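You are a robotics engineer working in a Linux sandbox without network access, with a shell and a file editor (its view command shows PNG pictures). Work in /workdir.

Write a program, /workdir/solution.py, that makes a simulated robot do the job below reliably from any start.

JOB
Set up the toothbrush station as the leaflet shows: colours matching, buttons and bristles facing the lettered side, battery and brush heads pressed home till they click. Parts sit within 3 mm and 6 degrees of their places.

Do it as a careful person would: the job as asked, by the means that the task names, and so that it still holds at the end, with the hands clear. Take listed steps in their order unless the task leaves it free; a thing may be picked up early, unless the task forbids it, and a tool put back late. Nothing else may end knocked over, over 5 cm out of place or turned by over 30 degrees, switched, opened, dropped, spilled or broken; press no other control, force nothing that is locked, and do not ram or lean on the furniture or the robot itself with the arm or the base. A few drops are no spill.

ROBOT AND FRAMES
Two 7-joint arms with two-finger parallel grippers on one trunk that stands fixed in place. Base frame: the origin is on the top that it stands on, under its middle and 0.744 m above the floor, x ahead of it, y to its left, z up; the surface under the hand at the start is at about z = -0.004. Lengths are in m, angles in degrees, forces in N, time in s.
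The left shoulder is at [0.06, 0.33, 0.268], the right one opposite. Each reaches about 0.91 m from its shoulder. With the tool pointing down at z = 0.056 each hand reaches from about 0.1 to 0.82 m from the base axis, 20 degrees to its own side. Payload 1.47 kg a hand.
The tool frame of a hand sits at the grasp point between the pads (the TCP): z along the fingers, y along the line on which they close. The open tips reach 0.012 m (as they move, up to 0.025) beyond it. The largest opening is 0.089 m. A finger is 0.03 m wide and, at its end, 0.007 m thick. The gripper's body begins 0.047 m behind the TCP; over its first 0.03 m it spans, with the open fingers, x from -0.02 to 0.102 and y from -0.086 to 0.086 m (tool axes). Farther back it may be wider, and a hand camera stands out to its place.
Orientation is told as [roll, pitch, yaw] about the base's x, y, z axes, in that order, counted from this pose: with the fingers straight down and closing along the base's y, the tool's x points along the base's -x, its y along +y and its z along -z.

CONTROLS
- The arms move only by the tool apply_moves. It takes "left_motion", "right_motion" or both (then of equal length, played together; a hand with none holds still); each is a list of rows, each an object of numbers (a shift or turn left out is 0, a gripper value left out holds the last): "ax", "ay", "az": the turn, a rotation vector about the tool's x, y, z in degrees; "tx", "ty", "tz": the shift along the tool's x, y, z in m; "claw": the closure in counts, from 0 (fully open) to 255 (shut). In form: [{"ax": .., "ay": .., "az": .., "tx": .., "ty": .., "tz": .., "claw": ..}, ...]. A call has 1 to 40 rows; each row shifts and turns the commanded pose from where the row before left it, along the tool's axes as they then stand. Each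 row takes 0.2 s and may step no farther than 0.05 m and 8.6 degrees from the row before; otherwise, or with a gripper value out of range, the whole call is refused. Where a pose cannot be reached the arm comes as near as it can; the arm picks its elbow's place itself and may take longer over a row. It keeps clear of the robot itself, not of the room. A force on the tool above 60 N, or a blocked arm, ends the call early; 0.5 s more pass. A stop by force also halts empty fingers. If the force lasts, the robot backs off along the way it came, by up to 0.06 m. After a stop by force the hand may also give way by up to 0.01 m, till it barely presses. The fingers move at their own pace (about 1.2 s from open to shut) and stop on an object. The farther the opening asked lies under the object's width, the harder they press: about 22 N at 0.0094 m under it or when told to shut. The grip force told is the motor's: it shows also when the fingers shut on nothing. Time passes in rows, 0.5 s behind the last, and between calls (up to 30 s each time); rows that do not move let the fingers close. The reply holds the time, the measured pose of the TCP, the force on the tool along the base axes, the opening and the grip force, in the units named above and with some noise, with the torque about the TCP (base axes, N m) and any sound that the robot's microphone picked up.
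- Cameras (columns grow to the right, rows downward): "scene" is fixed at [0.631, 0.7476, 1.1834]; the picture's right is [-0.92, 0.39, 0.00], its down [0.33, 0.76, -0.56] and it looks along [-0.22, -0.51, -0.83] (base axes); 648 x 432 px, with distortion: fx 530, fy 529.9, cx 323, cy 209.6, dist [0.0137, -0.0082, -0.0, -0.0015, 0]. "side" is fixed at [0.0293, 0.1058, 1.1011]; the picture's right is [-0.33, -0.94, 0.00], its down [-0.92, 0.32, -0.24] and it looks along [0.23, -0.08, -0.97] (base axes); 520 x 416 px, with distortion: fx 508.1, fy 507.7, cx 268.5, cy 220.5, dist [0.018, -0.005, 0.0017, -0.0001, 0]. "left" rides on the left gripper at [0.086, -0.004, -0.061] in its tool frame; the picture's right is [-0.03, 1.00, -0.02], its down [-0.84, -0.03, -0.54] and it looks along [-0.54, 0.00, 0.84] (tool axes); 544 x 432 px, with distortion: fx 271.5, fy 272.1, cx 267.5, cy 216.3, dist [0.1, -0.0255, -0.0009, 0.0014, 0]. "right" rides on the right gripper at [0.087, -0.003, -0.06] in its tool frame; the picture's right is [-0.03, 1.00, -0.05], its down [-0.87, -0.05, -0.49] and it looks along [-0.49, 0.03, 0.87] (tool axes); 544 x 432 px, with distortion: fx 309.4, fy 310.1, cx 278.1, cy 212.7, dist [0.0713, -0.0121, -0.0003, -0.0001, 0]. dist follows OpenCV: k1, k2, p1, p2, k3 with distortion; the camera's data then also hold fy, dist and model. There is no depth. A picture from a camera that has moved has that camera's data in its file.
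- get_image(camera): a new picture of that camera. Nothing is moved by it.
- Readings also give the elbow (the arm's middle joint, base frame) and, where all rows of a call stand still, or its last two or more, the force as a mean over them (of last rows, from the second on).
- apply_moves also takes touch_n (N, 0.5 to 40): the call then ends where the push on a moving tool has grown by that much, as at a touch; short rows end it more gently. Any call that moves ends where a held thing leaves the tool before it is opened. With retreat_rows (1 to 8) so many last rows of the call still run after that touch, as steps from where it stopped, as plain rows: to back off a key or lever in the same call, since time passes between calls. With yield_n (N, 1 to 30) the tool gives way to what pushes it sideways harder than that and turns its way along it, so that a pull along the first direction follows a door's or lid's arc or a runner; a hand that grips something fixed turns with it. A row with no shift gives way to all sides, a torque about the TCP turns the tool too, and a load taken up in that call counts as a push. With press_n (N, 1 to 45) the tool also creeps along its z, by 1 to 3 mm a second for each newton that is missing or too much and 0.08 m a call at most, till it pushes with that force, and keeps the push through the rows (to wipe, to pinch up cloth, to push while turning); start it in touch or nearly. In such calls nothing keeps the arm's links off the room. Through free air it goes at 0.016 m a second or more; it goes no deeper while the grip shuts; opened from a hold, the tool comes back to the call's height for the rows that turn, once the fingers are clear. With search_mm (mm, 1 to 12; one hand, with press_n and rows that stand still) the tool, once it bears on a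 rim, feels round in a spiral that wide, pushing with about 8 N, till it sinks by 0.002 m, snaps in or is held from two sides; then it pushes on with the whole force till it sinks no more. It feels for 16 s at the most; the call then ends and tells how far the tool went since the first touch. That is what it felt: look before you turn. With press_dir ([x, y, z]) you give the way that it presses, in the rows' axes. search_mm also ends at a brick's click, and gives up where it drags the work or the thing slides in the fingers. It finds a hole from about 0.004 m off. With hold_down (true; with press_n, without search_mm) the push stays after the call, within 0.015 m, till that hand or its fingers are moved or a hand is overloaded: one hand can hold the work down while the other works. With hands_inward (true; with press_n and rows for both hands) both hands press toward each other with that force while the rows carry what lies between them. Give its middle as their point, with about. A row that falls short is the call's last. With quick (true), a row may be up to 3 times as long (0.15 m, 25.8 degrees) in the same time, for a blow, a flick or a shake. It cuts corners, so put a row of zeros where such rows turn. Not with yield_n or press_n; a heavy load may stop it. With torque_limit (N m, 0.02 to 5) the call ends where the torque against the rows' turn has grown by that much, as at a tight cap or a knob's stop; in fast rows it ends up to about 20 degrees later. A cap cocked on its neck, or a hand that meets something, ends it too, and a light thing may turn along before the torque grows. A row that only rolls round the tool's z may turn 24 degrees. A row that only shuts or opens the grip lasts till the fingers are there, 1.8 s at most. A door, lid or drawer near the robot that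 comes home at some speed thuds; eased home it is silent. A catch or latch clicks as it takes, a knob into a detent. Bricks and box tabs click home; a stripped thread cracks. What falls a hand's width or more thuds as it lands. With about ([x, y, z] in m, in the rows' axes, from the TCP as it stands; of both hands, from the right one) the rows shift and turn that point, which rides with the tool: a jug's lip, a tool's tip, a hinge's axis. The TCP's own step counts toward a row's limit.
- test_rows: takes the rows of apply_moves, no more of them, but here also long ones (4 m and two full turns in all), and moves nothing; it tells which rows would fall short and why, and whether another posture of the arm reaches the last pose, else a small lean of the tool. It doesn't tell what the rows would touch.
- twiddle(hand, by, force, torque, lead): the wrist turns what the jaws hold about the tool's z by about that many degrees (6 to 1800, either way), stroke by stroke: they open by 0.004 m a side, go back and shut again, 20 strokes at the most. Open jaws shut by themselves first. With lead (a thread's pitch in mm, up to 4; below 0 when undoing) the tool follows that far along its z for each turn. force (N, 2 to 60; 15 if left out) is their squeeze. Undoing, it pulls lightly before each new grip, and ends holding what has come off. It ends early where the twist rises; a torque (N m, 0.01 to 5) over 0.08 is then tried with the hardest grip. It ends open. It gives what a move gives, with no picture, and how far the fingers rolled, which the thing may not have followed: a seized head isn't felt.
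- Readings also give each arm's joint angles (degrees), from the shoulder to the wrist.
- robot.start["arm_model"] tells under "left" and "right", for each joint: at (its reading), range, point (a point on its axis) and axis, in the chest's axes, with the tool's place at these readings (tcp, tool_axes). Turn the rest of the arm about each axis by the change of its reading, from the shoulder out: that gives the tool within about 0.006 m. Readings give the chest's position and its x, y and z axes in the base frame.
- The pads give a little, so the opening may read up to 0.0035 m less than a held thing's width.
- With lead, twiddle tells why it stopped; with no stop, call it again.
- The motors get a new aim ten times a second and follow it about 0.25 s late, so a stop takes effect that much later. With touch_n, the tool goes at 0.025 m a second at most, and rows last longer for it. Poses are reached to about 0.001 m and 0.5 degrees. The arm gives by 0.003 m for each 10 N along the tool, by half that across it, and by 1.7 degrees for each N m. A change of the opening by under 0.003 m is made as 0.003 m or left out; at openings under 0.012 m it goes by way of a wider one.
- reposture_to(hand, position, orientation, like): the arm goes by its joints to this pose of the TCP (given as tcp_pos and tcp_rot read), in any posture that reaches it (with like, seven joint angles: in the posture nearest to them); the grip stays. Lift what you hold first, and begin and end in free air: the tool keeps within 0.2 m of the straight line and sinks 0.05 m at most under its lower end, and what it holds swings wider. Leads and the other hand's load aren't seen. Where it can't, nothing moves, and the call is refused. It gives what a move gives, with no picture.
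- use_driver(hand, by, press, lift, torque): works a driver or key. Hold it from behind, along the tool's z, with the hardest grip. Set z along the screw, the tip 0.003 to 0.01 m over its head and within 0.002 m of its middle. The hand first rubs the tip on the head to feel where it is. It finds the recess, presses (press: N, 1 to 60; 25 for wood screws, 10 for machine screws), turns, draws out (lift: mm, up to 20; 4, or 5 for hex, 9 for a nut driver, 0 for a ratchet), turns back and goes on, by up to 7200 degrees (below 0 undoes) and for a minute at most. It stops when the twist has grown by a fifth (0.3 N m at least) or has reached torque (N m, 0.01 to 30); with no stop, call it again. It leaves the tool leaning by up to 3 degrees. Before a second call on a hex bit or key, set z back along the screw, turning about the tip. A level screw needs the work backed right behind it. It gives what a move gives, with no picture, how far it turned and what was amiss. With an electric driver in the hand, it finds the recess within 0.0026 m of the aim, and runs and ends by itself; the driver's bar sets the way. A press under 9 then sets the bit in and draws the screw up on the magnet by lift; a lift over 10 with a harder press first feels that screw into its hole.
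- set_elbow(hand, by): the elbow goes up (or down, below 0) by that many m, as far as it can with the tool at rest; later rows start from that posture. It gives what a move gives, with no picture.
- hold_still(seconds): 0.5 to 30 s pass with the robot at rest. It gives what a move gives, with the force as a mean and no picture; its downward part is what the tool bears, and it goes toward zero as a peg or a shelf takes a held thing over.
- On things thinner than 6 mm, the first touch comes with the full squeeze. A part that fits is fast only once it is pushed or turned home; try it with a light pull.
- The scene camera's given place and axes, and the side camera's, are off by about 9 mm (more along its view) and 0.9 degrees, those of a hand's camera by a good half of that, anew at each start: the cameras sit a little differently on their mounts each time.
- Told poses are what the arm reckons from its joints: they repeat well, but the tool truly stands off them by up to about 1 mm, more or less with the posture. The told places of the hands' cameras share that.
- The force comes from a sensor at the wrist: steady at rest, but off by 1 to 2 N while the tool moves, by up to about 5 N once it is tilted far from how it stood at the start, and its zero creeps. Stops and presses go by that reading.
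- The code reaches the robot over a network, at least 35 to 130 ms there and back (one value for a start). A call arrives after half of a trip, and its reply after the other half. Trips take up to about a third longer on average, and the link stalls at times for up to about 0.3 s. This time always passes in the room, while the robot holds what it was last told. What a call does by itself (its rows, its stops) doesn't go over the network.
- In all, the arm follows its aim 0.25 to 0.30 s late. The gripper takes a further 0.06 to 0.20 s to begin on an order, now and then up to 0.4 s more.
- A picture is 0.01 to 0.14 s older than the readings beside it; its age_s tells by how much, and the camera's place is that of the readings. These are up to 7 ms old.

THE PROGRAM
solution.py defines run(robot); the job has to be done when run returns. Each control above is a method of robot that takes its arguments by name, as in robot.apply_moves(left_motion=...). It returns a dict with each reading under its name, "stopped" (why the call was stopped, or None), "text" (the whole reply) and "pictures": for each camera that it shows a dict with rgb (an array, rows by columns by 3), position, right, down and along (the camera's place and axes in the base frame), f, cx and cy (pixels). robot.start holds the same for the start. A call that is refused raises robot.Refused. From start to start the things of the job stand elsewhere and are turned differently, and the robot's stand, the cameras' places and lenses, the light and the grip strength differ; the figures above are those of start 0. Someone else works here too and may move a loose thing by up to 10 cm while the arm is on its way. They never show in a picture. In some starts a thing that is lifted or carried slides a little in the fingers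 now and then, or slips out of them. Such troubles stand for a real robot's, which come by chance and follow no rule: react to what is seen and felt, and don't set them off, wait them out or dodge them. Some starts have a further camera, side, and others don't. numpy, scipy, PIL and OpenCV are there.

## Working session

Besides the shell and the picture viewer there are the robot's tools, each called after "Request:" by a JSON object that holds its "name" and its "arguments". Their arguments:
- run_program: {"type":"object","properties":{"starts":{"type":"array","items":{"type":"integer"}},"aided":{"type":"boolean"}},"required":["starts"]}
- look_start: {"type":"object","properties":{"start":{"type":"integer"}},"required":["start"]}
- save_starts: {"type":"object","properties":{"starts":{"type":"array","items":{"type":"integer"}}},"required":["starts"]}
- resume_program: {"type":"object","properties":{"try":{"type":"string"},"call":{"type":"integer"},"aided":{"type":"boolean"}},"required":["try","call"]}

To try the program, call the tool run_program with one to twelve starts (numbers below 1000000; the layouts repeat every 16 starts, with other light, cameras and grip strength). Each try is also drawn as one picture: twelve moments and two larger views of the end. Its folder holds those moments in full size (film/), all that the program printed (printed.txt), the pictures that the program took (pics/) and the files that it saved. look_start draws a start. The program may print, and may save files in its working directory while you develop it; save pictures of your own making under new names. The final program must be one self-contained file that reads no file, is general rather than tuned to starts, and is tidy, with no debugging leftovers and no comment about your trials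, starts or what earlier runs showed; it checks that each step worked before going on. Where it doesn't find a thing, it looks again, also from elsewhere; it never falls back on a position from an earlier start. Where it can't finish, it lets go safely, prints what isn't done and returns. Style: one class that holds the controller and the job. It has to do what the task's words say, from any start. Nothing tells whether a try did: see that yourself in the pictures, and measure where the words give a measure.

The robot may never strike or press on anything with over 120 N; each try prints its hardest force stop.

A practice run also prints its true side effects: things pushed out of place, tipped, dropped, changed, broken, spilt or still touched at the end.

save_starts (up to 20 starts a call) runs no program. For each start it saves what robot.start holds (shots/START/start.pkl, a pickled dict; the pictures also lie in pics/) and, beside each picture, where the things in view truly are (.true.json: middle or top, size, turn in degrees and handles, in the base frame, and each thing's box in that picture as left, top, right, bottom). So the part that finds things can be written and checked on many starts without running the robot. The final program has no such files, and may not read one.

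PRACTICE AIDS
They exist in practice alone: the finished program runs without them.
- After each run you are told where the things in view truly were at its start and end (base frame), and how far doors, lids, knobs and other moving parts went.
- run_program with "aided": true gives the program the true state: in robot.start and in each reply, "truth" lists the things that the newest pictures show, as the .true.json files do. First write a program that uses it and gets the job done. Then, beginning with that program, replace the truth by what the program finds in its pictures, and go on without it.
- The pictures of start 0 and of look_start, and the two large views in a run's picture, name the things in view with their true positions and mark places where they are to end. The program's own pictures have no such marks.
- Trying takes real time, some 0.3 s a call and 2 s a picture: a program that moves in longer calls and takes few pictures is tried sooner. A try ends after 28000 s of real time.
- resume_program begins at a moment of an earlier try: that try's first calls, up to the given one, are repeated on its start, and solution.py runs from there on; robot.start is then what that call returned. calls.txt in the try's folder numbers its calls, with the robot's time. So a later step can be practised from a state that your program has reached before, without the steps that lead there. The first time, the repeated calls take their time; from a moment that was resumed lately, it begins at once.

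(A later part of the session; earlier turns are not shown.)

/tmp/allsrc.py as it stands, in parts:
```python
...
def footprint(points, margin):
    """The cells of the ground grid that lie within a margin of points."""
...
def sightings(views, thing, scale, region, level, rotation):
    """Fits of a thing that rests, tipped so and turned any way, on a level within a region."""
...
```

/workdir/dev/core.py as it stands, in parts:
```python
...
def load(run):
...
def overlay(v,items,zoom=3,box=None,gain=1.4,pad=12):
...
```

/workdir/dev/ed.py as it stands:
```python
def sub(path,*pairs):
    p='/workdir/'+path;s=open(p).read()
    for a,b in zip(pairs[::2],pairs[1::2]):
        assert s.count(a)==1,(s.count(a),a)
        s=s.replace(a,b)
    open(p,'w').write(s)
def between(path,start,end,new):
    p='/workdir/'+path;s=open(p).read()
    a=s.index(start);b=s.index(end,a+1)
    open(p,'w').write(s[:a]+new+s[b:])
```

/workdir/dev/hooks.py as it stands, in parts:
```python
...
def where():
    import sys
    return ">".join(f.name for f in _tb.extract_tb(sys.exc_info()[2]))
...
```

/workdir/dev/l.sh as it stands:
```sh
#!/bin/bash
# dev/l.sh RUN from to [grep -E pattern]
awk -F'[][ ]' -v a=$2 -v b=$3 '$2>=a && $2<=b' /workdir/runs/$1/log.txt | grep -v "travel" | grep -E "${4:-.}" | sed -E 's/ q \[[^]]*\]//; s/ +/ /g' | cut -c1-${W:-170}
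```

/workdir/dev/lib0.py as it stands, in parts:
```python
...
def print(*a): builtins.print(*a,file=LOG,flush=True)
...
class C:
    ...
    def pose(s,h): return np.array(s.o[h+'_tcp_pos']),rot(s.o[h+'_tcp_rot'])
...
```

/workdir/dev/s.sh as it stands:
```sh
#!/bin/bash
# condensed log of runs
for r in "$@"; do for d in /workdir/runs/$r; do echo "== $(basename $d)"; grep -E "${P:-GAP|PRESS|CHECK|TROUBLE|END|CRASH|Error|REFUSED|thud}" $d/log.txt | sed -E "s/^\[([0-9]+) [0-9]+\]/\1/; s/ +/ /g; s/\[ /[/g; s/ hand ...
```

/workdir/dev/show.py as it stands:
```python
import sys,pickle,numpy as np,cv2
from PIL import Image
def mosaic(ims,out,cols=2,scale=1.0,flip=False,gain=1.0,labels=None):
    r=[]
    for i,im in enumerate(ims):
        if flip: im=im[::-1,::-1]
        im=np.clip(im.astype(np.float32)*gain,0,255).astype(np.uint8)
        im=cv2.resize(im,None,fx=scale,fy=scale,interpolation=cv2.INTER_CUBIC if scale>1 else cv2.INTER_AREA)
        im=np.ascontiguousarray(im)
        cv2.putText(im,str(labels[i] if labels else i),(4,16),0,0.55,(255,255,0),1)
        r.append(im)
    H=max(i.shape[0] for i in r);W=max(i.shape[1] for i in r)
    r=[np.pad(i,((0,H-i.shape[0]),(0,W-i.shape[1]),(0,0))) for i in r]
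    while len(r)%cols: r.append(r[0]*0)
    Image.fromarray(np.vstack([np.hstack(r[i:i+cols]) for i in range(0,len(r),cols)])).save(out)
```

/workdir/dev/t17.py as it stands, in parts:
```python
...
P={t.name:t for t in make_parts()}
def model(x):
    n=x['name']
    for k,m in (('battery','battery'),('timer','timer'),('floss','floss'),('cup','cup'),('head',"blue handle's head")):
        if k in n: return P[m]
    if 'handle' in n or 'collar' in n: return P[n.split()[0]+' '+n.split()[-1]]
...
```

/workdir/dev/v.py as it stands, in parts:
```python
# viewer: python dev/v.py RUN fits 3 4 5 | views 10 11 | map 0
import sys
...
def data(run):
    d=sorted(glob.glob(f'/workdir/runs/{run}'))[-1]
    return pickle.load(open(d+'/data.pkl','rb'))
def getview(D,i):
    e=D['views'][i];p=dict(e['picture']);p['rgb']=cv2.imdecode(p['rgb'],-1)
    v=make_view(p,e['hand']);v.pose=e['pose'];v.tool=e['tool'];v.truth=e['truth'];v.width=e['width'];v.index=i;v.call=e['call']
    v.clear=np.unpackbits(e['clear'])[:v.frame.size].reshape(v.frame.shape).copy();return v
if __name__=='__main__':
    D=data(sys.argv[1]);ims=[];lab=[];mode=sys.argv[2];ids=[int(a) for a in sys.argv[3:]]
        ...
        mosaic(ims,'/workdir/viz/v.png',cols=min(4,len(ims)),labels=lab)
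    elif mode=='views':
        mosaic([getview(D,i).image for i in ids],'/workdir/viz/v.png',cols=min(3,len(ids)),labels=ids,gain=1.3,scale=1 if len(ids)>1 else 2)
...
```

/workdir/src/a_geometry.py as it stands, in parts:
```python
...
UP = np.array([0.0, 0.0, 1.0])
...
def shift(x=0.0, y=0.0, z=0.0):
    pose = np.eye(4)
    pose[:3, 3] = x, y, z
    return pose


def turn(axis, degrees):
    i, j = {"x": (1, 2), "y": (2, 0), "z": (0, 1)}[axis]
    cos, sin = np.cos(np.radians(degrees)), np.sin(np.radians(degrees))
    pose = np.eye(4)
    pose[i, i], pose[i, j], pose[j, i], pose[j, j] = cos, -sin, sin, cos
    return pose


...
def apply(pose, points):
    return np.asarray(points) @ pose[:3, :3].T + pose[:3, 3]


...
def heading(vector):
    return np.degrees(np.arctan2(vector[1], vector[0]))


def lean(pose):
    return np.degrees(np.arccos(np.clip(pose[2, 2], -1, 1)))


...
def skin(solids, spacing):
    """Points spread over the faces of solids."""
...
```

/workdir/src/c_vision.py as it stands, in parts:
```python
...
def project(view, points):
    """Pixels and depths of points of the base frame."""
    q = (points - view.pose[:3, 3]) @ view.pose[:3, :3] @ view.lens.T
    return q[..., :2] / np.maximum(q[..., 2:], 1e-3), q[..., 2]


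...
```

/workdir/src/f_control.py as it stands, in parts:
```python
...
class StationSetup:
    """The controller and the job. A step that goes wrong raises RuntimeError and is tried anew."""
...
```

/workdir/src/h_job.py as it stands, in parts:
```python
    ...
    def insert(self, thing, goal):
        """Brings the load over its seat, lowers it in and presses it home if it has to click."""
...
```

```bash
cd /workdir && P="GAP2|PRESS|TROUBLE|END|CRASH|Error|REFUSED|thud" dev/s.sh 010_start3 010_start8
```

```text
== 010_start3
137 GAP2 battery [-2.4 4.1 2.5] False|138 PRESS 14 False [-1.3 5.4 2.4]|140 PRESS 27 True [0.8 8.6 -1.5]|174 GAP2 timer [1.2 -2.4 -1.3] False|226 TROUBLE ['cup'] it is no longer there take|241 TROUBLE ['cup'] it is no longer there take|256 TROUBLE ['cup'] it is no longer there take|271 TROUBLE ['cup'] it is no longer there take|329 TROUBLE ['blue handle'] it slipped out of the fingers insert>travel>go>follow>arrived|425 GAP2 green handle [1.3 -2.6 -0.3] False|506 TROUBLE ['pink collar'] it slipped out of the fingers insert>lower>follow>arrived|527 TROUBLE ['pink collar'] it is not in sight locate|558 TROUBLE ['pink collar'] it is not in sight persist>move_on|589 TROUBLE ['pink collar'] it is not in sight persist>move_on|618 TROUBLE ['pink collar'] it is not in sight persist>move_on|649 TROUBLE ['pink collar'] it is not in sight persist>move_on|661 REFUSED reposture_to it found no way there; nothing moved|661 TROUBLE ['pink collar'] it found no way there; nothing moved overview>travel>reposture>call>call>_answer|747 heard': 'thud'}|747 TROUBLE ["blue-head"] it slipped out of the fingers insert>travel>go>follow>arrived|818 TROUBLE ["blue-head"] it is not in sight locate|878 PRESS 14 False [0.3 0.8 -0.1]|880 PRESS 27 True [1. 1.5 -3.8]|914 PRESS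 14 False [0.3 1. 1.7]|916 PRESS 27 False [1. 3.8 0.5]|918 PRESS 40 False [2.9 6.1 0.8]|920 PRESS 40 False [3.5 9. 0.9]|926 PRESS 14 False [1.4 4. 1.3]|928 PRESS 27 False [3.3 6.5 1.3]|930 PRESS 40 False [6.6 8.4 0.5]|932 PRESS 40 False [9.1 10.4 1. ]|976 TROUBLE ["green-head"] it is not in sight locate|1049 TROUBLE ["green-head"] it is not in sight locate|1102 TROUBLE ["green-head"] it is not in sight locate|1173 TROUBLE ["green-head"] it is not in sight locate|1244 TROUBLE ["green-head"] it is not in sight locate|1299 TROUBLE ["green-head"] it is not in sight locate|1311 REFUSED reposture_to it found no way there; nothing moved|1311 TROUBLE ["green-head"] it found no way there; nothing moved overview>travel>reposture>call>call>_answer|1313 END real 2520 cpu 779 undone ['pink collar', "green-head"]|
== 010_start8
124 TROUBLE ['battery'] there is no room to take it plan|133 TROUBLE ['battery'] there is no room to take it plan|182 TROUBLE ['battery'] it is not in sight locate|239 TROUBLE ['battery'] there is no room to take it plan|248 TROUBLE ['battery'] there is no room to take it plan|297 TROUBLE ['battery'] there is no room to take it plan|322 TROUBLE ['battery'] there is no room to take it plan|343 REFUSED reposture_to it found no way there; nothing moved|343 TROUBLE ['timer'] it found no way there; nothing moved insert>travel>reposture>call>call>_answer|377 GAP2 timer [1.2 0.4 -2.2] False|411 GAP2 floss [1.7 -2.2 8.6] False|419 GAP2 floss [-2.9 1.1 9.1] False|427 GAP2 floss [0.8 -1.3 9. ] False|435 GAP2 floss [-4.1 3.3 8.2] False|443 GAP2 floss [-0.5 -1.3 -3.4] False|464 TROUBLE ['cup'] it is no longer there take|479 TROUBLE ['cup'] it is no longer there take|494 TROUBLE ['cup'] it is no longer there take|509 TROUBLE ['cup'] it is no longer there take|524 TROUBLE ['cup']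 it is no longer there take|539 TROUBLE ['cup'] it is no longer there take|554 TROUBLE ['cup'] it is no longer there take|583 GAP2 blue handle [2.4 -0.6 -1.4] False|648 GAP2 green handle [0.3 -2.6 -1.1] False|677 heard': 'thud'}|677 TROUBLE ['blue collar'] it slipped out of the fingers insert>travel>go>follow>arrived|700 TROUBLE ['blue collar'] it is not in sight locate|864 PRESS 14 True [0.6 1.2 -0.3]|902 PRESS 14 True [1.1 1.4 0. ]|939 PRESS 14 False [0.5 0.9 4.6]|941 PRESS 27 True [1.3 1.6 0. ]|952 END real 1834 cpu 449 undone ['battery', 'cup']|
```

```bash
cd /workdir && export W=130; dev/l.sh 010_start1 130 137 "fit|truth|HOVER|GAP"; dev/l.sh 010_start1 197 204 "fit|truth|HOVER|GAP"; dev/l.sh 010_start3 167 174 "fit|truth|HOVER|GAP";  dev/l.sh 010_start3 418 425 "fit|truth|HOVER|GAP"; dev/l.sh 010_start8 404 411 "fit|truth|HOVER|GAP"; dev/l.sh 010_start8 576 583 "fit|truth|HOVER|GAP"
```

```text
[133 232] truth battery pack [0.302, 0.032, 0.055] -130.0 0
[133 232] fit 4 battery [29] q 0.67 sh 0.37 d [ 0.1 1. -0. ] [-0. 0.6 0. ] [0.3022 0.0341 0.0399] yaw -130.1 lean 0.7
[133 232] fit 5 battery [29] q 0.84 sh 0.37 d [-0.8 -0.5 -1.2] [-0. 0.4 0. ] [0.3013 0.0326 0.0387] yaw -130.1 lean 0.5
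[133 232] fit 6 base [29] q 0.60 sh 0.43 d [-0.1 -0.1 -0. ] [0. 0. 0.2] [ 0.2205 0.0025 -0.0021] yaw -129.8 lean 0.0
[135 234] truth battery pack [0.301, 0.034, 0.05] -130.0 1
[135 234] HOVER battery 30 [ 0.2 -0.5 14.5] [0.3005 0.0334 0.0331] yaw -130.1 lean 0.2
[136 235] GAP battery [ 0.2 -0.6 10. ]
[137 249] GAP2 battery [-0.9 -4. -0.2] True
[200 336] truth floss box [0.223, -0.058, 0.058] -132.0 0
[200 336] fit 16 floss [45] q 0.43 sh 0.23 d [-0.3 0.5 -0. ] [ 0. -0.1 0. ] [ 0.2229 -0.0572 0.0372] yaw 48.0 lean 0.3
[200 336] fit 17 floss [45] q 0.49 sh 0.23 d [-1.2 -0.5 -1.3] [ 0. -0. 0.] [ 0.222 -0.0582 0.0358] yaw 48.0 lean 0.2
[200 336] fit 18 base [45] q 0.60 sh 0.33 d [ 0. 1.4 -0. ] [0. 0. 0.4] [ 0.2199 0.0021 -0.0021] yaw -131.3 lean 0.0
[202 337] truth floss box [0.224, -0.057, 0.052] -132.0 0
[202 337] HOVER floss 46 [ 0.1 0.3 12.7] [ 0.2234 -0.0566 0.0313] yaw 48.6 lean 0.3
[203 338] GAP floss [ 0.2 0.6 11.2]
[204 343] GAP2 floss [-1.3 -1.4 0.3] False
[168 280] truth sand timer [0.229, 0.069, 0.074] -9.0 0
[168 280] fit 10 timer [37] q 0.21 sh 0.67 d [ 0.4 -0.9 0. ] [-0.2 -0.2 0. ] [0.2303 0.068 0.0388] yaw 24.5 lean 0.5
[168 280] fit 11 timer [37] q 0.55 sh 0.68 d [-1.5 -0.2 -3.9] [0.4 0.4 0. ] [0.2284 0.0687 0.0349] yaw 24.5 lean 0.3
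[168 280] fit 12 base [37] q 0.42 sh 0.43 d [ 1.9 -0.9 0. ] [-0. 0. 0.] [ 0.3322 0.1264 -0.0037] yaw -170.2 lean 0.0
[170 281] truth sand timer [0.231, 0.069, 0.078] -9.0 1
[170 281] fit 13 timer [38] q 0.51 sh 0.67 d [-1.4 0.9 0. ] [ 0.7 0.7 -0. ] [0.2295 0.0698 0.038 ] yaw 25.0 lean 0.7
[170 281] fit 14 timer [38] q 0.53 sh 0.67 d [-1.7 1.1 -0.2] [ 0.7 0.7 -0. ] [0.2292 0.07 0.0378] yaw 25.0 lean 0.7
[170 281] fit 15 base [38] q 0.46 sh 0.46 d [-1.9 0.6 0. ] [-0. 0. 0.2] [ 0.3303 0.127 -0.0037] yaw -170.0 lean 0.0
[172 282] truth sand timer [0.23, 0.068, 0.071] -9.0 1
[172 282] HOVER timer 39 [ 0. 0.1 14.6] [0.2295 0.0688 0.0319] yaw 25.0 lean 0.3
[173 284] GAP timer [-0.6 0.1 9.3]
[174 302] GAP2 timer [ 1.2 -2.4 -1.3] False
[421 663] truth green toothbrush handle [0.318, 0.148, 0.128] -169.0 0
[421 663] fit 48 green handle [94] q 0.22 sh 0.74 d [-0.9 1. 0. ] [-0.3 0.1 -1.2] [0.3176 0.1481 0.0502] yaw -170.8 lean 0.4
[421 663] fit 49 green handle [94] q 0.22 sh 0.76 d [-0.2 7.6 -1.6] [-3.5 1. -1.2] [0.3183 0.1547 0.0486] yaw -170.9 lean 3.7
[421 663] fit 50 base [94] q 0.63 sh 0.36 d [0.1 0.8 0. ] [0. 0. 0.] [ 0.3328 0.1262 -0.0037] yaw -169.5 lean 0.0
[423 664] truth green toothbrush handle [0.32, 0.148, 0.123] -168.0 1
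[423 664] HOVER green handle 95 [-0.1 0.6 27.5] [0.3195 0.1482 0.0447] yaw -169.7 lean 0.2
[424 666] GAP green handle [-0.8 0.2 20.2]
[425 684] GAP2 green handle [ 1.3 -2.6 -0.3] False
[405 770] truth floss box [0.156, 0.119, 0.062] -95.0 0
[405 770] fit 12 floss [95] q 0.43 sh 0.26 d [ 0.4 -0.5 0. ] [-0. -0.1 0. ] [0.1562 0.1201 0.0399] yaw -94.8 lean 0.3
[405 770] fit 13 floss [95] q 0.56 sh 0.26 d [ 0.3 -1.6 -1.4] [-0. -0.5 0. ] [0.1561 0.119 0.0385] yaw -94.8 lean 0.4
[405 770] fit 14 base [95] q 0.55 sh 0.45 d [-0.1 1.6 -0. ] [ 0. 0. -0.3] [ 0.1953 0.0749 -0. ] yaw 84.6 lean 0.0
[407 771] truth floss box [0.157, 0.123, 0.063] -96.0 1
[407 771] fit 15 floss [96] q 0.53 sh 0.25 d [-0.1 -0.3 0. ] [-0. -0.1 0. ] [0.1566 0.1223 0.0391] yaw -95.5 lean 0.1
[407 771] fit 16 floss [96] q 0.54 sh 0.25 d [-0.1 -0.3 0. ] [-0. -0.1 0. ] [0.1566 0.1223 0.0392] yaw -95.5 lean 0.1
[407 771] fit 17 base [96] q 0.59 sh 0.46 d [-0.1 0.2 -0. ] [0. 0. 0.2] [ 0.1951 0.0751 -0. ] yaw 84.8 lean 0.0
[409 772] truth floss box [0.157, 0.124, 0.058] -95.0 0
[409 772] HOVER floss 97 [ 0.6 -0.5 11.7] [0.1568 0.1223 0.0332] yaw -95.0 lean 0.1
[410 774] GAP floss [ 0.6 -0. 8.7]
[411 791] GAP2 floss [ 1.7 -2.2 8.6] False
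[579 1056] truth blue toothbrush handle [0.211, -0.035, 0.134] 86.0 0
[579 1056] truth lid [0.676, -0.394, 0.266] -134.0 0
[579 1056] fit 52 blue handle [137] q 0.47 sh 0.79 d [0.1 0.2 0. ] [0.4 0.2 1.5] [ 0.2111 -0.0344 0.0542] yaw 86.3 lean 0.3
[579 1056] fit 53 blue handle [137] q 0.47 sh 0.78 d [0.5 0.7 1.1] [-0.6 -0.3 0.5] [ 0.2115 -0.0339 0.0552] yaw 85.3 lean 0.7
[579 1056] fit 54 base [137] q 0.63 sh 0.66 d [ 0. -0.8 -0. ] [-0. 0. 0.] [ 0.1955 0.0741 -0. ] yaw 85.0 lean 0.0
[581 1057] truth blue toothbrush handle [0.211, -0.036, 0.128] 84.0 1
[581 1057] HOVER blue handle 138 [ 0.8 -0.5 27. ] [ 0.2115 -0.0354 0.0486] yaw 85.0 lean 0.2
[582 1059] GAP blue handle [ 0.4 -0.5 19.6]
[583 1077] GAP2 blue handle [ 2.4 -0.6 -1.4] False
```

```bash
cd /workdir && python - <<'E'
import sys;sys.path.insert(0,'dev')
from ed import *
between('dev/v.py',"if __name__","    elif mode=='views'","""def fit_images(run,ids,size=380):
    D=data(run);ims=[];lab=[]
    for k in ids:
        f=D['fits'][k]
        for i in f['views']:
            v=getview(D,i);v.image=v.image*np.where(v.clear[...,None]>0,1,np.array([1,.85,.7],np.float32))
            box=None
            if f['name']=='base':
                x,y=project(v,apply(v.tool,UP*0.05))[0].astype(int);box=[max(x-110,0),max(y-110,0),x+110,y+80]
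            ims.append(overlay(v,[([Record(**s) for s in f['solids']],f['pose'],f['scale'])],zoom=-size,pad=25,box=box));lab.append(f"{k}/{i} {f['name']} {f['quality']:.2f}")
    return ims,lab
if __name__=='__main__' and ':' in sys.argv[1]:
    ims=[];lab=[]
    for a in sys.argv[1:]:
        r,ids=a.split(':');i,l=fit_images(r.replace('_','_start'),map(int,ids.split(',')));ims+=i;lab+=l
    mosaic(ims,'/workdir/viz/v.png',cols=min(4,len(ims)),labels=lab)
elif __name__=='__main__':
    D=data(sys.argv[1]);ims=[];lab=[];mode=sys.argv[2];ids=[int(a) for a in sys.argv[3:]]
    if mode=='fits': pass
""")
E
dev/l.sh 010_start8 455 464 "fit|search|PLAN"; python dev/v.py 010_1:4,5,6,16,18 010_3:48 010_8:52,37
```

```text
[458 887] search cup 0.9 [ 0.4509 -0.3221 -0.001 ] yaw 0.0 lean 0.0
[460 887] PLAN cup home cost 1.0 pitch 0 spin 30 open 0.073 [0.2247 0.1609 0.0215] yaw 159.9 lean 0.0
[464 898] fit 44 cup [114] q 0.25 sh 1.00 d [ 1. -0.2 0. ] [-0. -0. 0.] [ 0.452 -0.3223 -0.001 ] yaw 0.0 lean 0.0
```

View /workdir/viz/v.png

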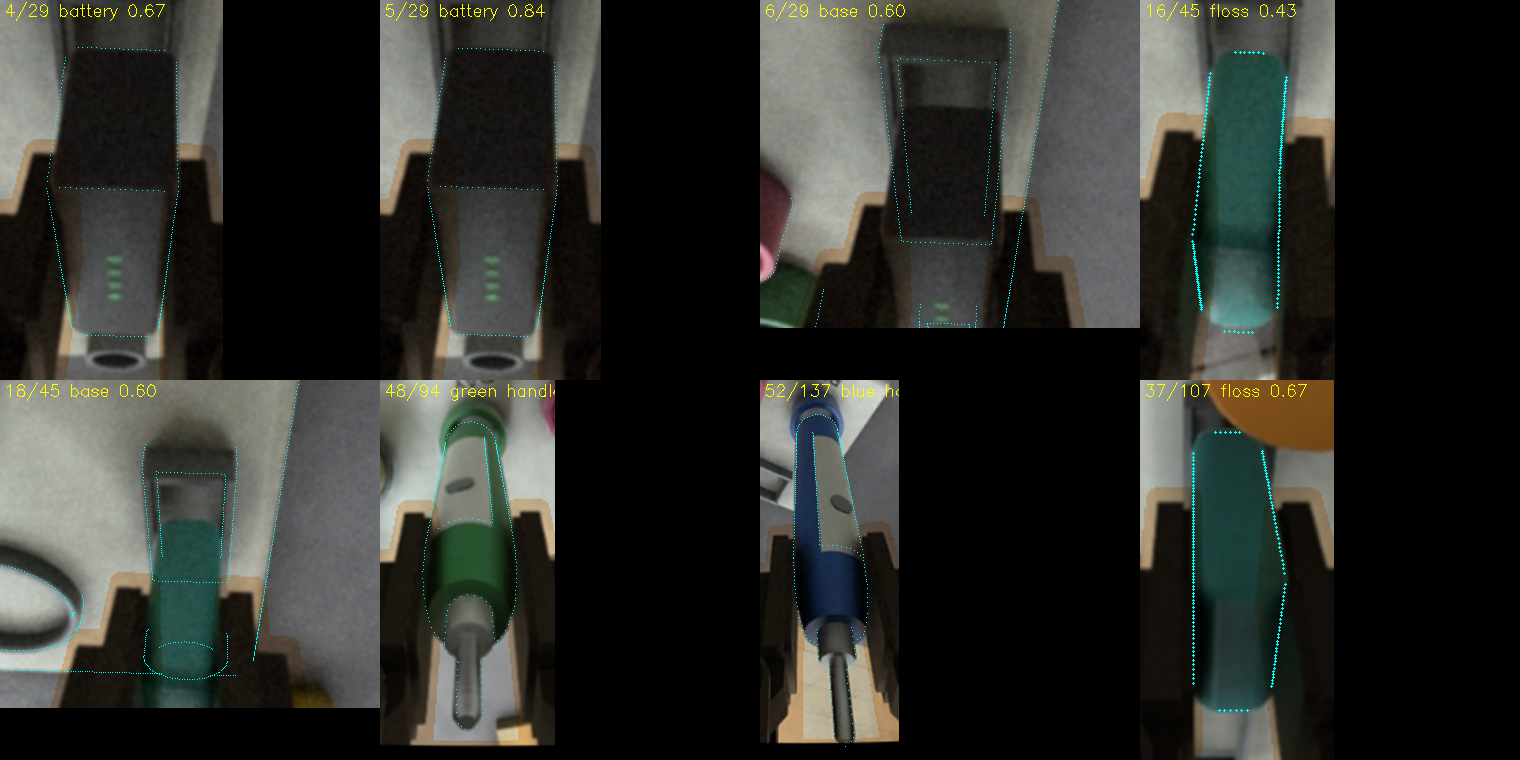

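```bash
cd /workdir && cat > dev/t19.py <<'E'
from t17 import *
import collections
R=collections.defaultdict(list)
for run in sorted(glob.glob('/workdir/runs/'+sys.argv[1])):
    run=run.split('/')[-1];D=data(run);F=D['fits']
    for k in range(len(F)-2):
        a,b,c=F[k:k+3]
        if not(a['views']==b['views']==c['views'] and a['name']==b['name']!=c['name'] and len(a['views'])==1 and a['name']!='base'): continue
        if F[k-1]['name']!=a['name']: continue
        e=D['views'][a['views'][0]];s=a['scale'];t=P[a['name']];T=e['tool'];ax=np.array([np.cross(T[:3,1],UP),T[:3,1],UP]);ax[0]*=np.sign(ax[0]@T[:3,0])
        mid=UP*t.skin[:,2].max()/2*s
        tr=[x for x in e['truth'] if model(x) and np.linalg.norm(x['centre']-apply(a['pose'],mid))<0.012]
        if not tr: continue
        el=[ax@(apply(p,mid)-tr[0]['centre'])*1e3 for p in (a['before'],a['pose'],b['pose'])]
        if c['name']=='base':
            x=[x for j in range(a['views'][0]+1) for x in D['views'][j]['truth'] if x['name']=='station base'][-1];ts=apply(shift(*x['centre'])@turn('z',x['yaw']),t.seat*s)
        else:
            ts=np.array([x for j in range(a['views'][0]+1) for x in D['views'][j]['truth'] if model(x) is P[c['name']]][-1]['centre'])
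        es=[(ax@(apply(p,t.seat*s)-ts)*1e3)[:2] for p in (c['before'],c['pose'])]
        R[a['name'].split()[-1]].append((run[-7:],k,round(np.degrees(np.arcsin(T[2,0]))),np.r_[el[0],el[1][:2],el[2],es[0],es[1]],a['quality'],b['quality']))
print('load prior xyz | firm xy | slid xyz | seat prior xy | seat fit xy')
for n,l in R.items():
    print(n)
    for r,k,p,v,qa,qb in l: print('  ',r,k,p,' '.join(('| ' if i in(3,5,8,10) else '')+f'{x:4.1f}' for i,x in enumerate(v)),f'{qa:.2f} {qb:.2f}')
E
python dev/t19.py '010_*'
```

```text
load prior xyz | firm xy | slid xyz | seat prior xy | seat fit xy
battery
   _start0 5 -30  2.6 -0.3  1.2 |  1.9  0.6 | -0.2 -0.2  0.4 |  0.1  0.4 |  0.6 -0.0 0.77 0.83
   _start1 4 -15  0.8 -0.6  0.9 |  1.5 -1.2 | -0.2 -0.9 -0.3 |  0.9  0.0 |  0.9 -0.1 0.67 0.84
   _start3 4 0 -0.1 -0.6 -0.1 |  0.0  0.2 | -0.9  0.3 -1.4 |  0.4 -1.1 |  0.5 -0.4 0.66 0.80
timer
   _start0 38 0  0.9  0.3  1.2 |  1.0  0.7 | -0.0  0.8  0.1 |  0.3  1.4 |  0.2  0.6 0.46 0.55
   _start1 10 15  0.2  0.1  1.2 |  0.1 -0.1 | -0.6 -0.3 -0.2 | -0.7  0.2 | -0.8 -1.2 0.49 0.54
   _start3 10 0  0.8 -0.3  2.9 |  1.2  0.4 | -0.2  0.5 -1.0 | -0.1 -0.7 |  1.9 -0.5 0.21 0.55
   _start8 6 0  1.1  0.0  0.1 |  0.6 -0.3 | -0.6 -0.2 -1.2 |  1.3  0.6 |  0.3  0.5 0.31 0.38
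floss
   _start0 47 0  0.3 -0.2  1.8 |  0.7  0.5 | -0.2  0.6  0.1 |  0.1 -0.4 |  0.4  0.2 0.45 0.60
   _start1 16 -15  0.2 -0.1  0.8 |  0.4 -0.6 | -1.0 -0.6 -0.5 |  0.6  1.0 |  1.9  0.4 0.43 0.49
   _start3 19 0  0.4 -1.0  0.2 |  0.1 -0.8 | -0.8 -0.6 -1.5 | -0.2  0.8 |  0.3  0.9 0.42 0.48
   _start8 12 0  1.5 -0.4  0.4 |  1.1  0.0 |  0.1 -0.0 -1.0 |  0.4  0.3 |  2.2  0.3 0.43 0.56
cup
   _start0 57 -30  1.8  0.0  1.1 |  2.2 -0.1 |  1.5 -0.0  1.1 | -0.2 -0.7 |  0.3 -0.6 0.32 0.29
   _start1 22 -30  1.5 -0.1  0.7 |  1.5 -0.2 |  0.8 -0.4 -0.3 |  0.7  0.7 |  0.1  0.3 0.41 0.45
   _start3 29 0 -0.0 -0.3 -0.8 | -0.5 -0.8 |  0.5 -0.3 -0.6 | -0.3 -0.6 | -0.1 -0.3 0.19 0.20
handle
   _start0 66 0 -0.6  0.1  1.7 | -0.7 -0.1 |  2.8 -0.1  1.6 |  1.7  0.9 | -0.7  0.1 0.55 0.49
   _start0 72 15 -0.6 -0.4  1.1 | -0.5 -0.4 | -0.6 -0.4  0.9 | -0.4  0.6 | -0.2 -0.3 0.52 0.52
   _start1 28 15 -0.5  0.0  0.9 |  0.2  0.6 | -1.4  0.1 -3.0 |  0.6  1.0 |  1.9  3.0 0.57 0.58
   _start1 37 0 -0.1  0.4  0.5 | -0.3  1.0 |  2.4  1.2 -0.2 |  1.1  2.9 |  0.9  2.7 0.62 0.64
   _start1 43 0 -0.7  0.8  0.6 | -0.7  1.2 | -1.2  1.1  0.1 | -0.7  2.8 | -0.7  3.0 0.59 0.59
   _start3 36 15 -0.4  0.7  0.1 | -0.5 -0.3 |  2.1 -0.3 -1.0 | -1.0  0.2 | -0.9  0.8 0.35 0.36
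   _start3 42 0 -0.2  0.1  0.1 | -0.2 -0.0 |  1.5  0.0  1.7 | -0.6  0.3 | -0.3  0.2 0.54 0.56
   _start3 48 15 -1.0  0.7 -0.4 | -0.5 -0.2 |  1.6 -0.2 -2.1 | -0.7  0.7 |  0.1  0.7 0.22 0.22
   _start8 52 0 -0.0 -0.4 -0.3 |  0.8 -0.5 | -0.1 -0.8  0.8 |  1.1 -1.6 |  0.9 -0.8 0.47 0.47
   _start8 58 0  0.2  0.8  0.7 |  0.7 -0.0 |  1.2 -0.1  0.9 |  0.1 -0.5 |  0.0 -0.4 0.62 0.62
   _start8 64 0 -0.3 -0.8  0.1 | -1.0 -0.8 |  1.0 -0.7  2.6 |  0.5  0.1 |  0.8 -0.1 0.44 0.44
collar
   _start0 85 0 -0.2 -0.5  1.6 | -0.3 -0.7 | -1.6 -0.6  0.1 |  0.8 -0.9 |  1.0 -1.0 0.80 0.86
   _start0 92 0  0.0 -0.7  1.1 | -0.0 -0.9 | -0.9 -0.8  0.0 | -0.7 -1.2 |  0.8 -1.2 0.95 0.98
   _start1 49 0  0.7  0.3 -0.3 | -0.1  0.6 | -1.9  0.5 -2.0 |  0.3 -1.0 | -1.0  0.5 0.60 0.66
   _start1 56 -15  0.5  0.2 -0.2 |  0.7  0.1 |  0.6  0.1 -0.3 |  0.4 -0.0 |  0.4 -0.1 0.52 0.53
   _start1 64 -15  1.2 -0.1  0.1 |  0.6 -0.2 |  0.1 -0.2 -0.5 | -0.7 -0.3 | -0.8 -0.7 0.55 0.68
   _start3 54 -30  1.3  0.4  0.6 |  1.3  0.4 |  0.7  0.4 -0.2 |  0.1  1.2 |  0.0 -0.3 0.54 0.84
   _start3 64 -40 -0.8 -0.1 -0.9 | -1.1 -0.3 |  0.5 -0.2 -1.3 |  0.5  0.6 |  1.0 -0.1 0.57 0.61
   _start3 84 -15  0.3  0.1  0.3 |  0.1 -0.2 | -0.3 -0.2 -0.0 | -0.7 -0.4 |  0.6 -0.5 0.66 0.66
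   _start8 73 -15  0.9 -0.7  0.4 |  1.3 -0.9 |  0.4 -0.8 -0.2 |  0.0 -0.4 |  0.3  0.3 0.72 0.76
   _start8 80 0  0.1 -0.7 -0.6 | -0.9 -0.7 | -1.6 -0.7 -1.4 | -0.8 -0.2 | -0.5 -0.5 0.67 0.69
   _start8 87 0  1.0 -0.1 -0.0 |  0.7 -0.1 | -0.6 -0.1 -1.2 |  1.0  0.3 |  0.9 -0.8 0.61 0.67
head
   _start1 74 0 -2.0  0.8 -0.2 | -1.9 -0.1 | -1.6 -0.1 -0.3 |  0.7  0.2 | -0.6 -0.5 0.69 0.70
   _start1 84 0 -1.1  0.5  0.4 | -1.0 -0.4 |  0.3 -0.3  1.6 | -1.2  0.1 | -1.4 -1.4 0.64 0.66
   _start1 91 0 -2.1  0.3  0.2 | -1.8  0.2 |  0.1  0.3  2.1 | -0.5  0.8 | -1.1 -0.2 0.64 0.65
   _start3 97 0 -1.4 -0.3  0.2 | -1.2 -0.3 | -0.5 -0.3  0.5 |  0.2  0.4 |  1.1  0.0 0.64 0.67
   _start3 104 0 -0.6  0.4 -0.3 | -0.5  0.7 |  0.2  0.7  0.4 |  0.8  1.4 |  0.7  0.5 0.69 0.70
   _start8 94 0 -2.1 -0.7  0.2 | -2.2 -1.2 | -1.7 -1.2  0.6 | -0.5  1.1 | -0.5 -0.2 0.71 0.70
   _start8 101 0 -2.1 -1.1  0.4 | -2.1 -0.6 | -1.9 -0.6  0.1 | -0.6 -0.7 | -1.0 -0.4 0.73 0.74
   _start8 108 0 -1.9 -0.6  0.4 | -1.7 -0.6 | -1.3 -0.6  0.5 | -0.2 -0.3 | -0.7 -0.0 0.71 0.72
```

```bash
cd /workdir && export W=150; f() { dev/l.sh $1 $2 $3 "apply|repos|truth|PLAN|grip" | sed -E "s/\{.stopped.: .stopped in //; s/ \[[-0-9., ]*\] F/ F/"; echo; }; f 010_start3 325 329; dev/l.sh 010_start3 330 345 "truth|search"; f 010_start3 505 506; f 010_start3 743 747;  dev/l.sh 010_start3 748 830 "truth|search b|PLAN|TROUB"; f 010_start8 673 677; dev/l.sh 010_start8 678 745 "truth|search blue c|PLAN|TROUB"; f 010_start3 913 928
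```

```text
[325 521] . apply l 1 [0.2247, 0.3275, 0.1213] F [-0.8, -0.2, 0.1] w 0.0223 
[326 521] gripped 0.0251 0.0223 view 73
[327 522] . apply l 1 [0.2249, 0.3273, 0.1517] F [-0.4, 0.0, -0.1] w 0.0223 
[329 524] . apply l 36 [0.2248, 0.3273, 0.1512] F [-1.0, 0.1, 0.0] w 0.0 row 1 (left hand): the held thing 

[335 530] truth blue toothbrush handle [0.209, 0.32, 0.074] -40.0 0
[338 534] search blue handle 1.18 [ 0.209 0.3198 -0.0037] yaw -39.7 lean 0.0
[505 783] truth pink brush collar [0.382, 0.156, 0.182] 31.0 1
[506 784] . apply l 18 {'touch_n': 3} [0.389, 0.1506, 0.1983] F [-0.4, 0.0, 0.0] w 0.0 row 6 (left hand):

[743 1164] . apply r 1 [0.3308, -0.1574, 0.0853] F [-0.5, 0.3, -0.4] w 0.0105 
[744 1164] gripped 0.0103 0.0105 view 176
[745 1165] . apply r 1 [0.3306, -0.1574, 0.115] F [0.0, 0.4, -0.5] w 0.0105 
[747 1168] . apply r 16 [0.3812, -0.0745, 0.2808] F [-0.5, 0.4, -0.5] w 0.0 row 8 (right hand): the held th

[753 1175] truth brush head [0.42, -0.152, 0.004] -147.0 94
[756 1179] search blue handle's head 1.08 [ 0.3994 -0.1157 0.0028] yaw 115.2 lean 90.0
[762 1193] search blue handle's head 1.04 [ 0.3998 -0.1184 0.0027] yaw -148.3 lean 90.0
[764 1193] PLAN blue handle's head aside cost 4.5 pitch -30 spin 47 open 0.028 [ 0.5001 -0.2021 -0.0037] yaw -168.3 lean 0.0
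[775 1223] truth brush head [0.5, -0.202, 0.059] -168.0 4
[783 1239] truth brush head [0.501, -0.199, 0.035] -168.0 0
[783 1239] truth lid [0.685, -0.184, 0.263] -52.0 0
[788 1245] search blue handle's head 0.95 None
[794 1256] search blue handle's head 0.98 [ 0.5015 -0.2001 -0.0037] yaw -172.2 lean 0.0
[800 1268] search blue handle's head 0.95 None
[806 1281] search blue handle's head 1.0 [ 0.5016 -0.2 -0.0037] yaw -169.2 lean 0.0
[812 1293] search blue handle's head 0.95 None
[818 1304] search blue handle's head 0.95 None
[818 1304] TROUBLE ["blue handle's head"] it is not in sight persist>move_on>locate
[673 1233] . apply l 1 [0.4426, 0.3062, 0.0265] F [0.6, 0.9, -0.8] w 0.0179 
[674 1233] gripped 0.0182 0.0179 view 160
[675 1234] . apply l 1 [0.4426, 0.306, 0.0568] F [0.8, 0.7, -0.5] w 0.0179 
[677 1240] . apply l 29 [0.2954, 0.0163, 0.232] F [0.7, 0.8, -0.6] w 0.0 row 23 (left hand): the held thing l

[688 1253] search blue collar 0.8 None
[694 1260] search blue collar 0.8 None
[700 1265] search blue collar 0.8 None
[700 1265] TROUBLE ['blue collar'] it is not in sight persist>move_on>locate
[732 1300] search blue collar 1.14 [ 0.2944 0.022 -0.001 ] yaw -0.0 lean 0.0
[738 1330] search blue collar 1.33 [ 0.2946 0.0212 -0.001 ] yaw -0.0 lean 0.0
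[740 1330] PLAN blue collar home cost 0.8 pitch -15 spin 90 open 0.036 [ 0.2098 -0.0349 0.1513] yaw 69.9 lean 0.0
[913 1470] . apply r 8 {'touch_n': 14} [0.3789, 0.1593, 0.2385] F [-1.0, -0.5, 9.5] w 0.0105 
[914 1471] . apply r 1 [0.3786, 0.1583, 0.239] F [0.0, 0.2, -1.3] w 0.0105 
[915 1473] . apply r 7 {'touch_n': 27} [0.3796, 0.1612, 0.2377] F [-0.5, -0.7, 13.2] w 0.0105 
[916 1474] . apply r 1 [0.3793, 0.1611, 0.2378] F [-0.5, 0.4, -1.0] w 0.0105 
[917 1476] . apply r 9 {'touch_n': 40} [0.3811, 0.1637, 0.2377] F [-0.9, -1.3, 18.0] w 0.0105 
[918 1477] . apply r 1 [0.3812, 0.1634, 0.2381] F [-0.5, 0.4, -1.2] w 0.0105 
[919 1480] . apply r 9 {'touch_n': 40} [0.3824, 0.166, 0.2378] F [-1.6, -2.6, 19.3] w 0.0105 
[920 1481] . apply r 1 [0.3818, 0.1663, 0.2382] F [-1.5, -1.2, -2.7] w 0.0105 
[921 1482] . apply r 1 [0.3824, 0.167, 0.2394] F [-0.1, 0.7, -0.1] w 0.0236 
[922 1483] . apply r 1 [0.3826, 0.1665, 0.2821] F [-0.2, 0.3, -0.7] w 0.0236 
[923 1484] . apply r 1 [0.3781, 0.1586, 0.2905] F [-0.3, 0.2, -0.3] w 0.0236 
[924 1485] . apply r 1 [0.3781, 0.1587, 0.2908] F [-0.2, 0.4, -0.3] w 0.0 
[925 1490] . apply r 20 {'touch_n': 14} [0.3791, 0.1607, 0.2606] F [-0.4, -0.4, 9.9] w 0.0 
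[926 1490] . apply r 1 [0.3796, 0.1621, 0.2612] F [-0.3, 0.5, -0.4] w 0.0 
[927 1492] . apply r 7 {'touch_n': 27} [0.3813, 0.1635, 0.2602] F [0.3, 0.0, 13.8] w 0.0 
[928 1493] . apply r 1 [0.3815, 0.1646, 0.2612] F [0.2, 0.2, 0.2] w 0.0 
```

```bash
cd /workdir && grep -h "PLAN battery" runs/010_*/log.txt | cut -c1-130; dev/l.sh 010_start8 100 125 "search|truth bat|test"; cat > dev/job.py <<'E'
from t17 import *
import core
core.note=lambda *a:print(*a);core.show=lambda p:None if p is None else f"{p[:3, 3].round(4)} yaw {heading(p[:3, 0]):.1f} lean {lean(p):.1f}"
core.keep_fit=core.keep_map=core.keep_view=lambda *a:None
class Fake:
    Refused=KeyError
    def __init__(s,n): s.start=pickle.load(open(f'/workdir/shots/{n%16}/start.pkl','rb'))
    def test_rows(s,**k): return dict(text='ok')
def job(run,k=0):
    D=data(run);m=D['maps'][k];J=StationSetup(Fake(int(run.split('start')[1])))
    J.heights=m['heights'].astype(float);J.level=m['level'];J.scale=m['scale']
    for n,p in m['poses'].items(): J.things[n].pose=p
    for n,c in m['corrections'].items(): J.hands[n].correction=c
    for n in m.get('done',[]): J.things[n].done=True
    return J,D
E
python dev/v.py 010_start8 map 0; cp viz/v.png viz/a.png; python - <<'E'
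import sys;sys.path.insert(0,'/workdir/dev')
from job import *
from PIL import Image
D=data('010_start8');ids=[i for i,v in enumerate(D['views']) if 100<v['call']<124][-1:]
a=np.array(Image.open('/workdir/viz/a.png'))[100:,400:]
mosaic([a,getview(D,ids[0]).image*1.3,getview(D,1).image*1.3],'/workdir/viz/v.png',cols=3)
E
```

```text
[94 177] PLAN battery aside cost 5.3 pitch -30 spin -150 open 0.084 [ 0.44   -0.3    -0.0025] yaw 168.3 lean 0.0
[122 217] PLAN battery home cost 1.2 pitch 0 spin -90 open 0.039 [0.3563 0.0366 0.0182] yaw 156.6 lean 0.0
[143 245] PLAN battery home cost 5.6 pitch -30 spin -180 open 0.084 [0.3563 0.0366 0.0182] yaw -23.4 lean 0.0
[94 168] PLAN battery aside cost 10.5 pitch -30 spin -105 open 0.084 [ 0.18   -0.5    -0.0021] yaw -60.6 lean 0.0
[120 208] PLAN battery home cost 2.7 pitch -15 spin -90 open 0.039 [0.3006 0.0337 0.0186] yaw -129.9 lean 0.0
[94 166] PLAN battery aside cost 7.8 pitch -30 spin -98 open 0.085 [ 0.18   -0.1    -0.0037] yaw 127.0 lean 0.0
[120 201] PLAN battery home cost 1.5 pitch 0 spin -90 open 0.039 [0.4111 0.0907 0.0173] yaw -170.7 lean 0.0
[100 174] search battery 1.12 [ 0.4041 -0.3593 0.0098] yaw 135.5 lean 90.0
[108 193] search battery 1.0 None
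[116 210] search battery 1.06 [ 0.4043 -0.3592 0.0098] yaw 135.5 lean 90.0
[124 228] search battery 1.04 [ 0.4041 -0.359 0.0098] yaw 136.2 lean 90.0
```

View /workdir/viz/v.png

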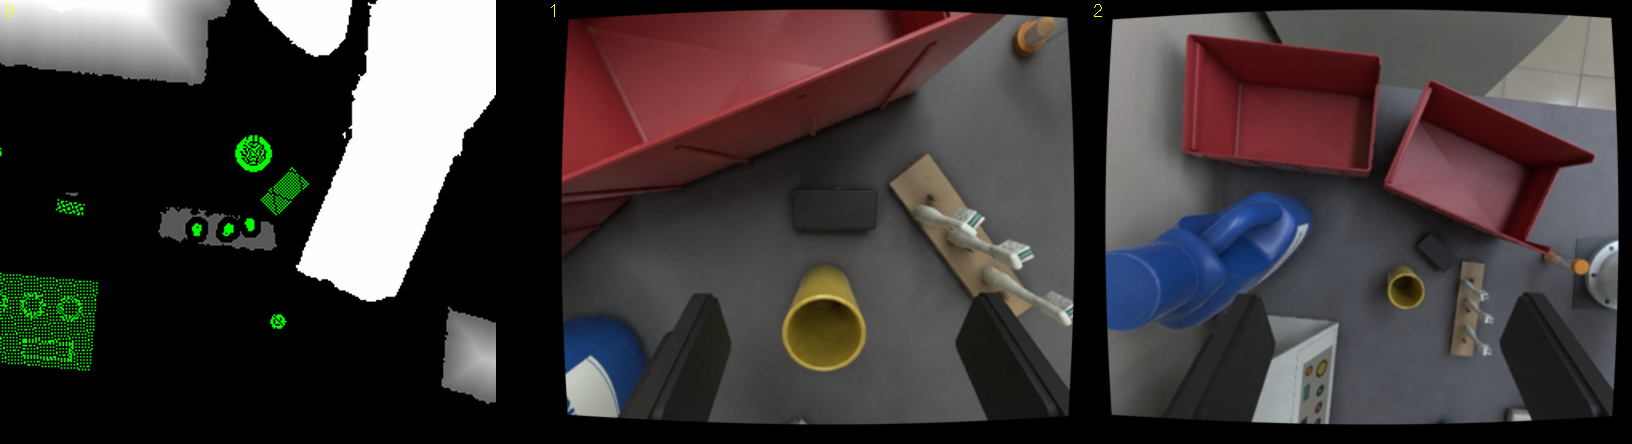

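```bash
cd /workdir && awk -F'[][ ]' '$2>=340 && $2<=343' runs/010_start8/log.txt | sed 's/  */ /g' | cut -c1-200; dev/l.sh 010_start8 330 336 PLAN; dev/l.sh 010_start3 220 226 "fit"; python - <<'E'
import sys;sys.path.insert(0,'/workdir/dev')
from job import *
ims,lab=fit_images('010_start8',[44])
D=data('010_start3');k=[k for k,f in enumerate(D['fits']) if f['name']=='cup']
i,l=fit_images('010_start3',[k[0],k[-1]]);ims+=i;lab+=l
J,D=job('010_start3',-1);t=J.parts[-1]
for a in (788,794):
    vs=[getview(D,i) for i,v in enumerate(D['views']) if a-6<v['call']<=a]
    reg=footprint(np.array([[.5,-.2,0]]),0.03)
    for r,l in t.rests[:2]:
        for f in sightings(vs,t,J.scale,reg,J.level+l,r): print(l,round(f.quality,2),round(f.vote,2),f.pose[:3,3])
    for v in vs: ims.append(overlay(v,[(t.solids,shift(.5015,-.2,J.level)@turn('z',-168),J.scale)],zoom=-380,pad=25));lab.append(v.index)
mosaic(ims,'/workdir/viz/v.png',cols=4,labels=lab)
E
```

```text
[340 669] gripped 0.0219 0.0221 view 81
[341 670] . apply r 1 [0.1993, -0.3523, 0.1062] [0.0, 29.8, 45.0] F [1.3, -0.9, -0.5] w 0.0221 q [-24 -48 45 170 13 73 131] 
[341 670] travel 0.1 0.26 drift 45.0 spin 334
[342 674] . apply r 6 [0.2346, -0.3166, 0.3099] [-0.1, 29.9, 45.0] F [1.7, -0.8, -0.8] w 0.0221 q [-29 -50 34 137 2 106 126] 
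[343 674] REFUSED reposture_to it found no way there; nothing moved
[343 674] TROUBLE ['timer'] it found no way there; nothing moved persist>move_on>insert>travel>reposture>call>call>_answer
[333 652] PLAN timer home cost 3.5 pitch 30 spin -45 open 0.04 [0.1645 0.19 0.0215] yaw -5.0 lean 0.0
[226 374] fit 24 cup [52] q 0.29 sh 1.00 d [-0.9 -0.7 0. ] [0. 0. 0.] [ 0.5154 -0.148 -0.0037] yaw 0.0 lean 0.0
0.01 0.38 0.17 [ 0.4963 -0.1945  0.0063]
0 0.62 0.34 [ 0.502  -0.2002 -0.0037]
0.01 0.48 0.32 [ 0.5013 -0.1994  0.0063]
0 0.6 0.43 [ 0.5015 -0.2001 -0.0037]
```

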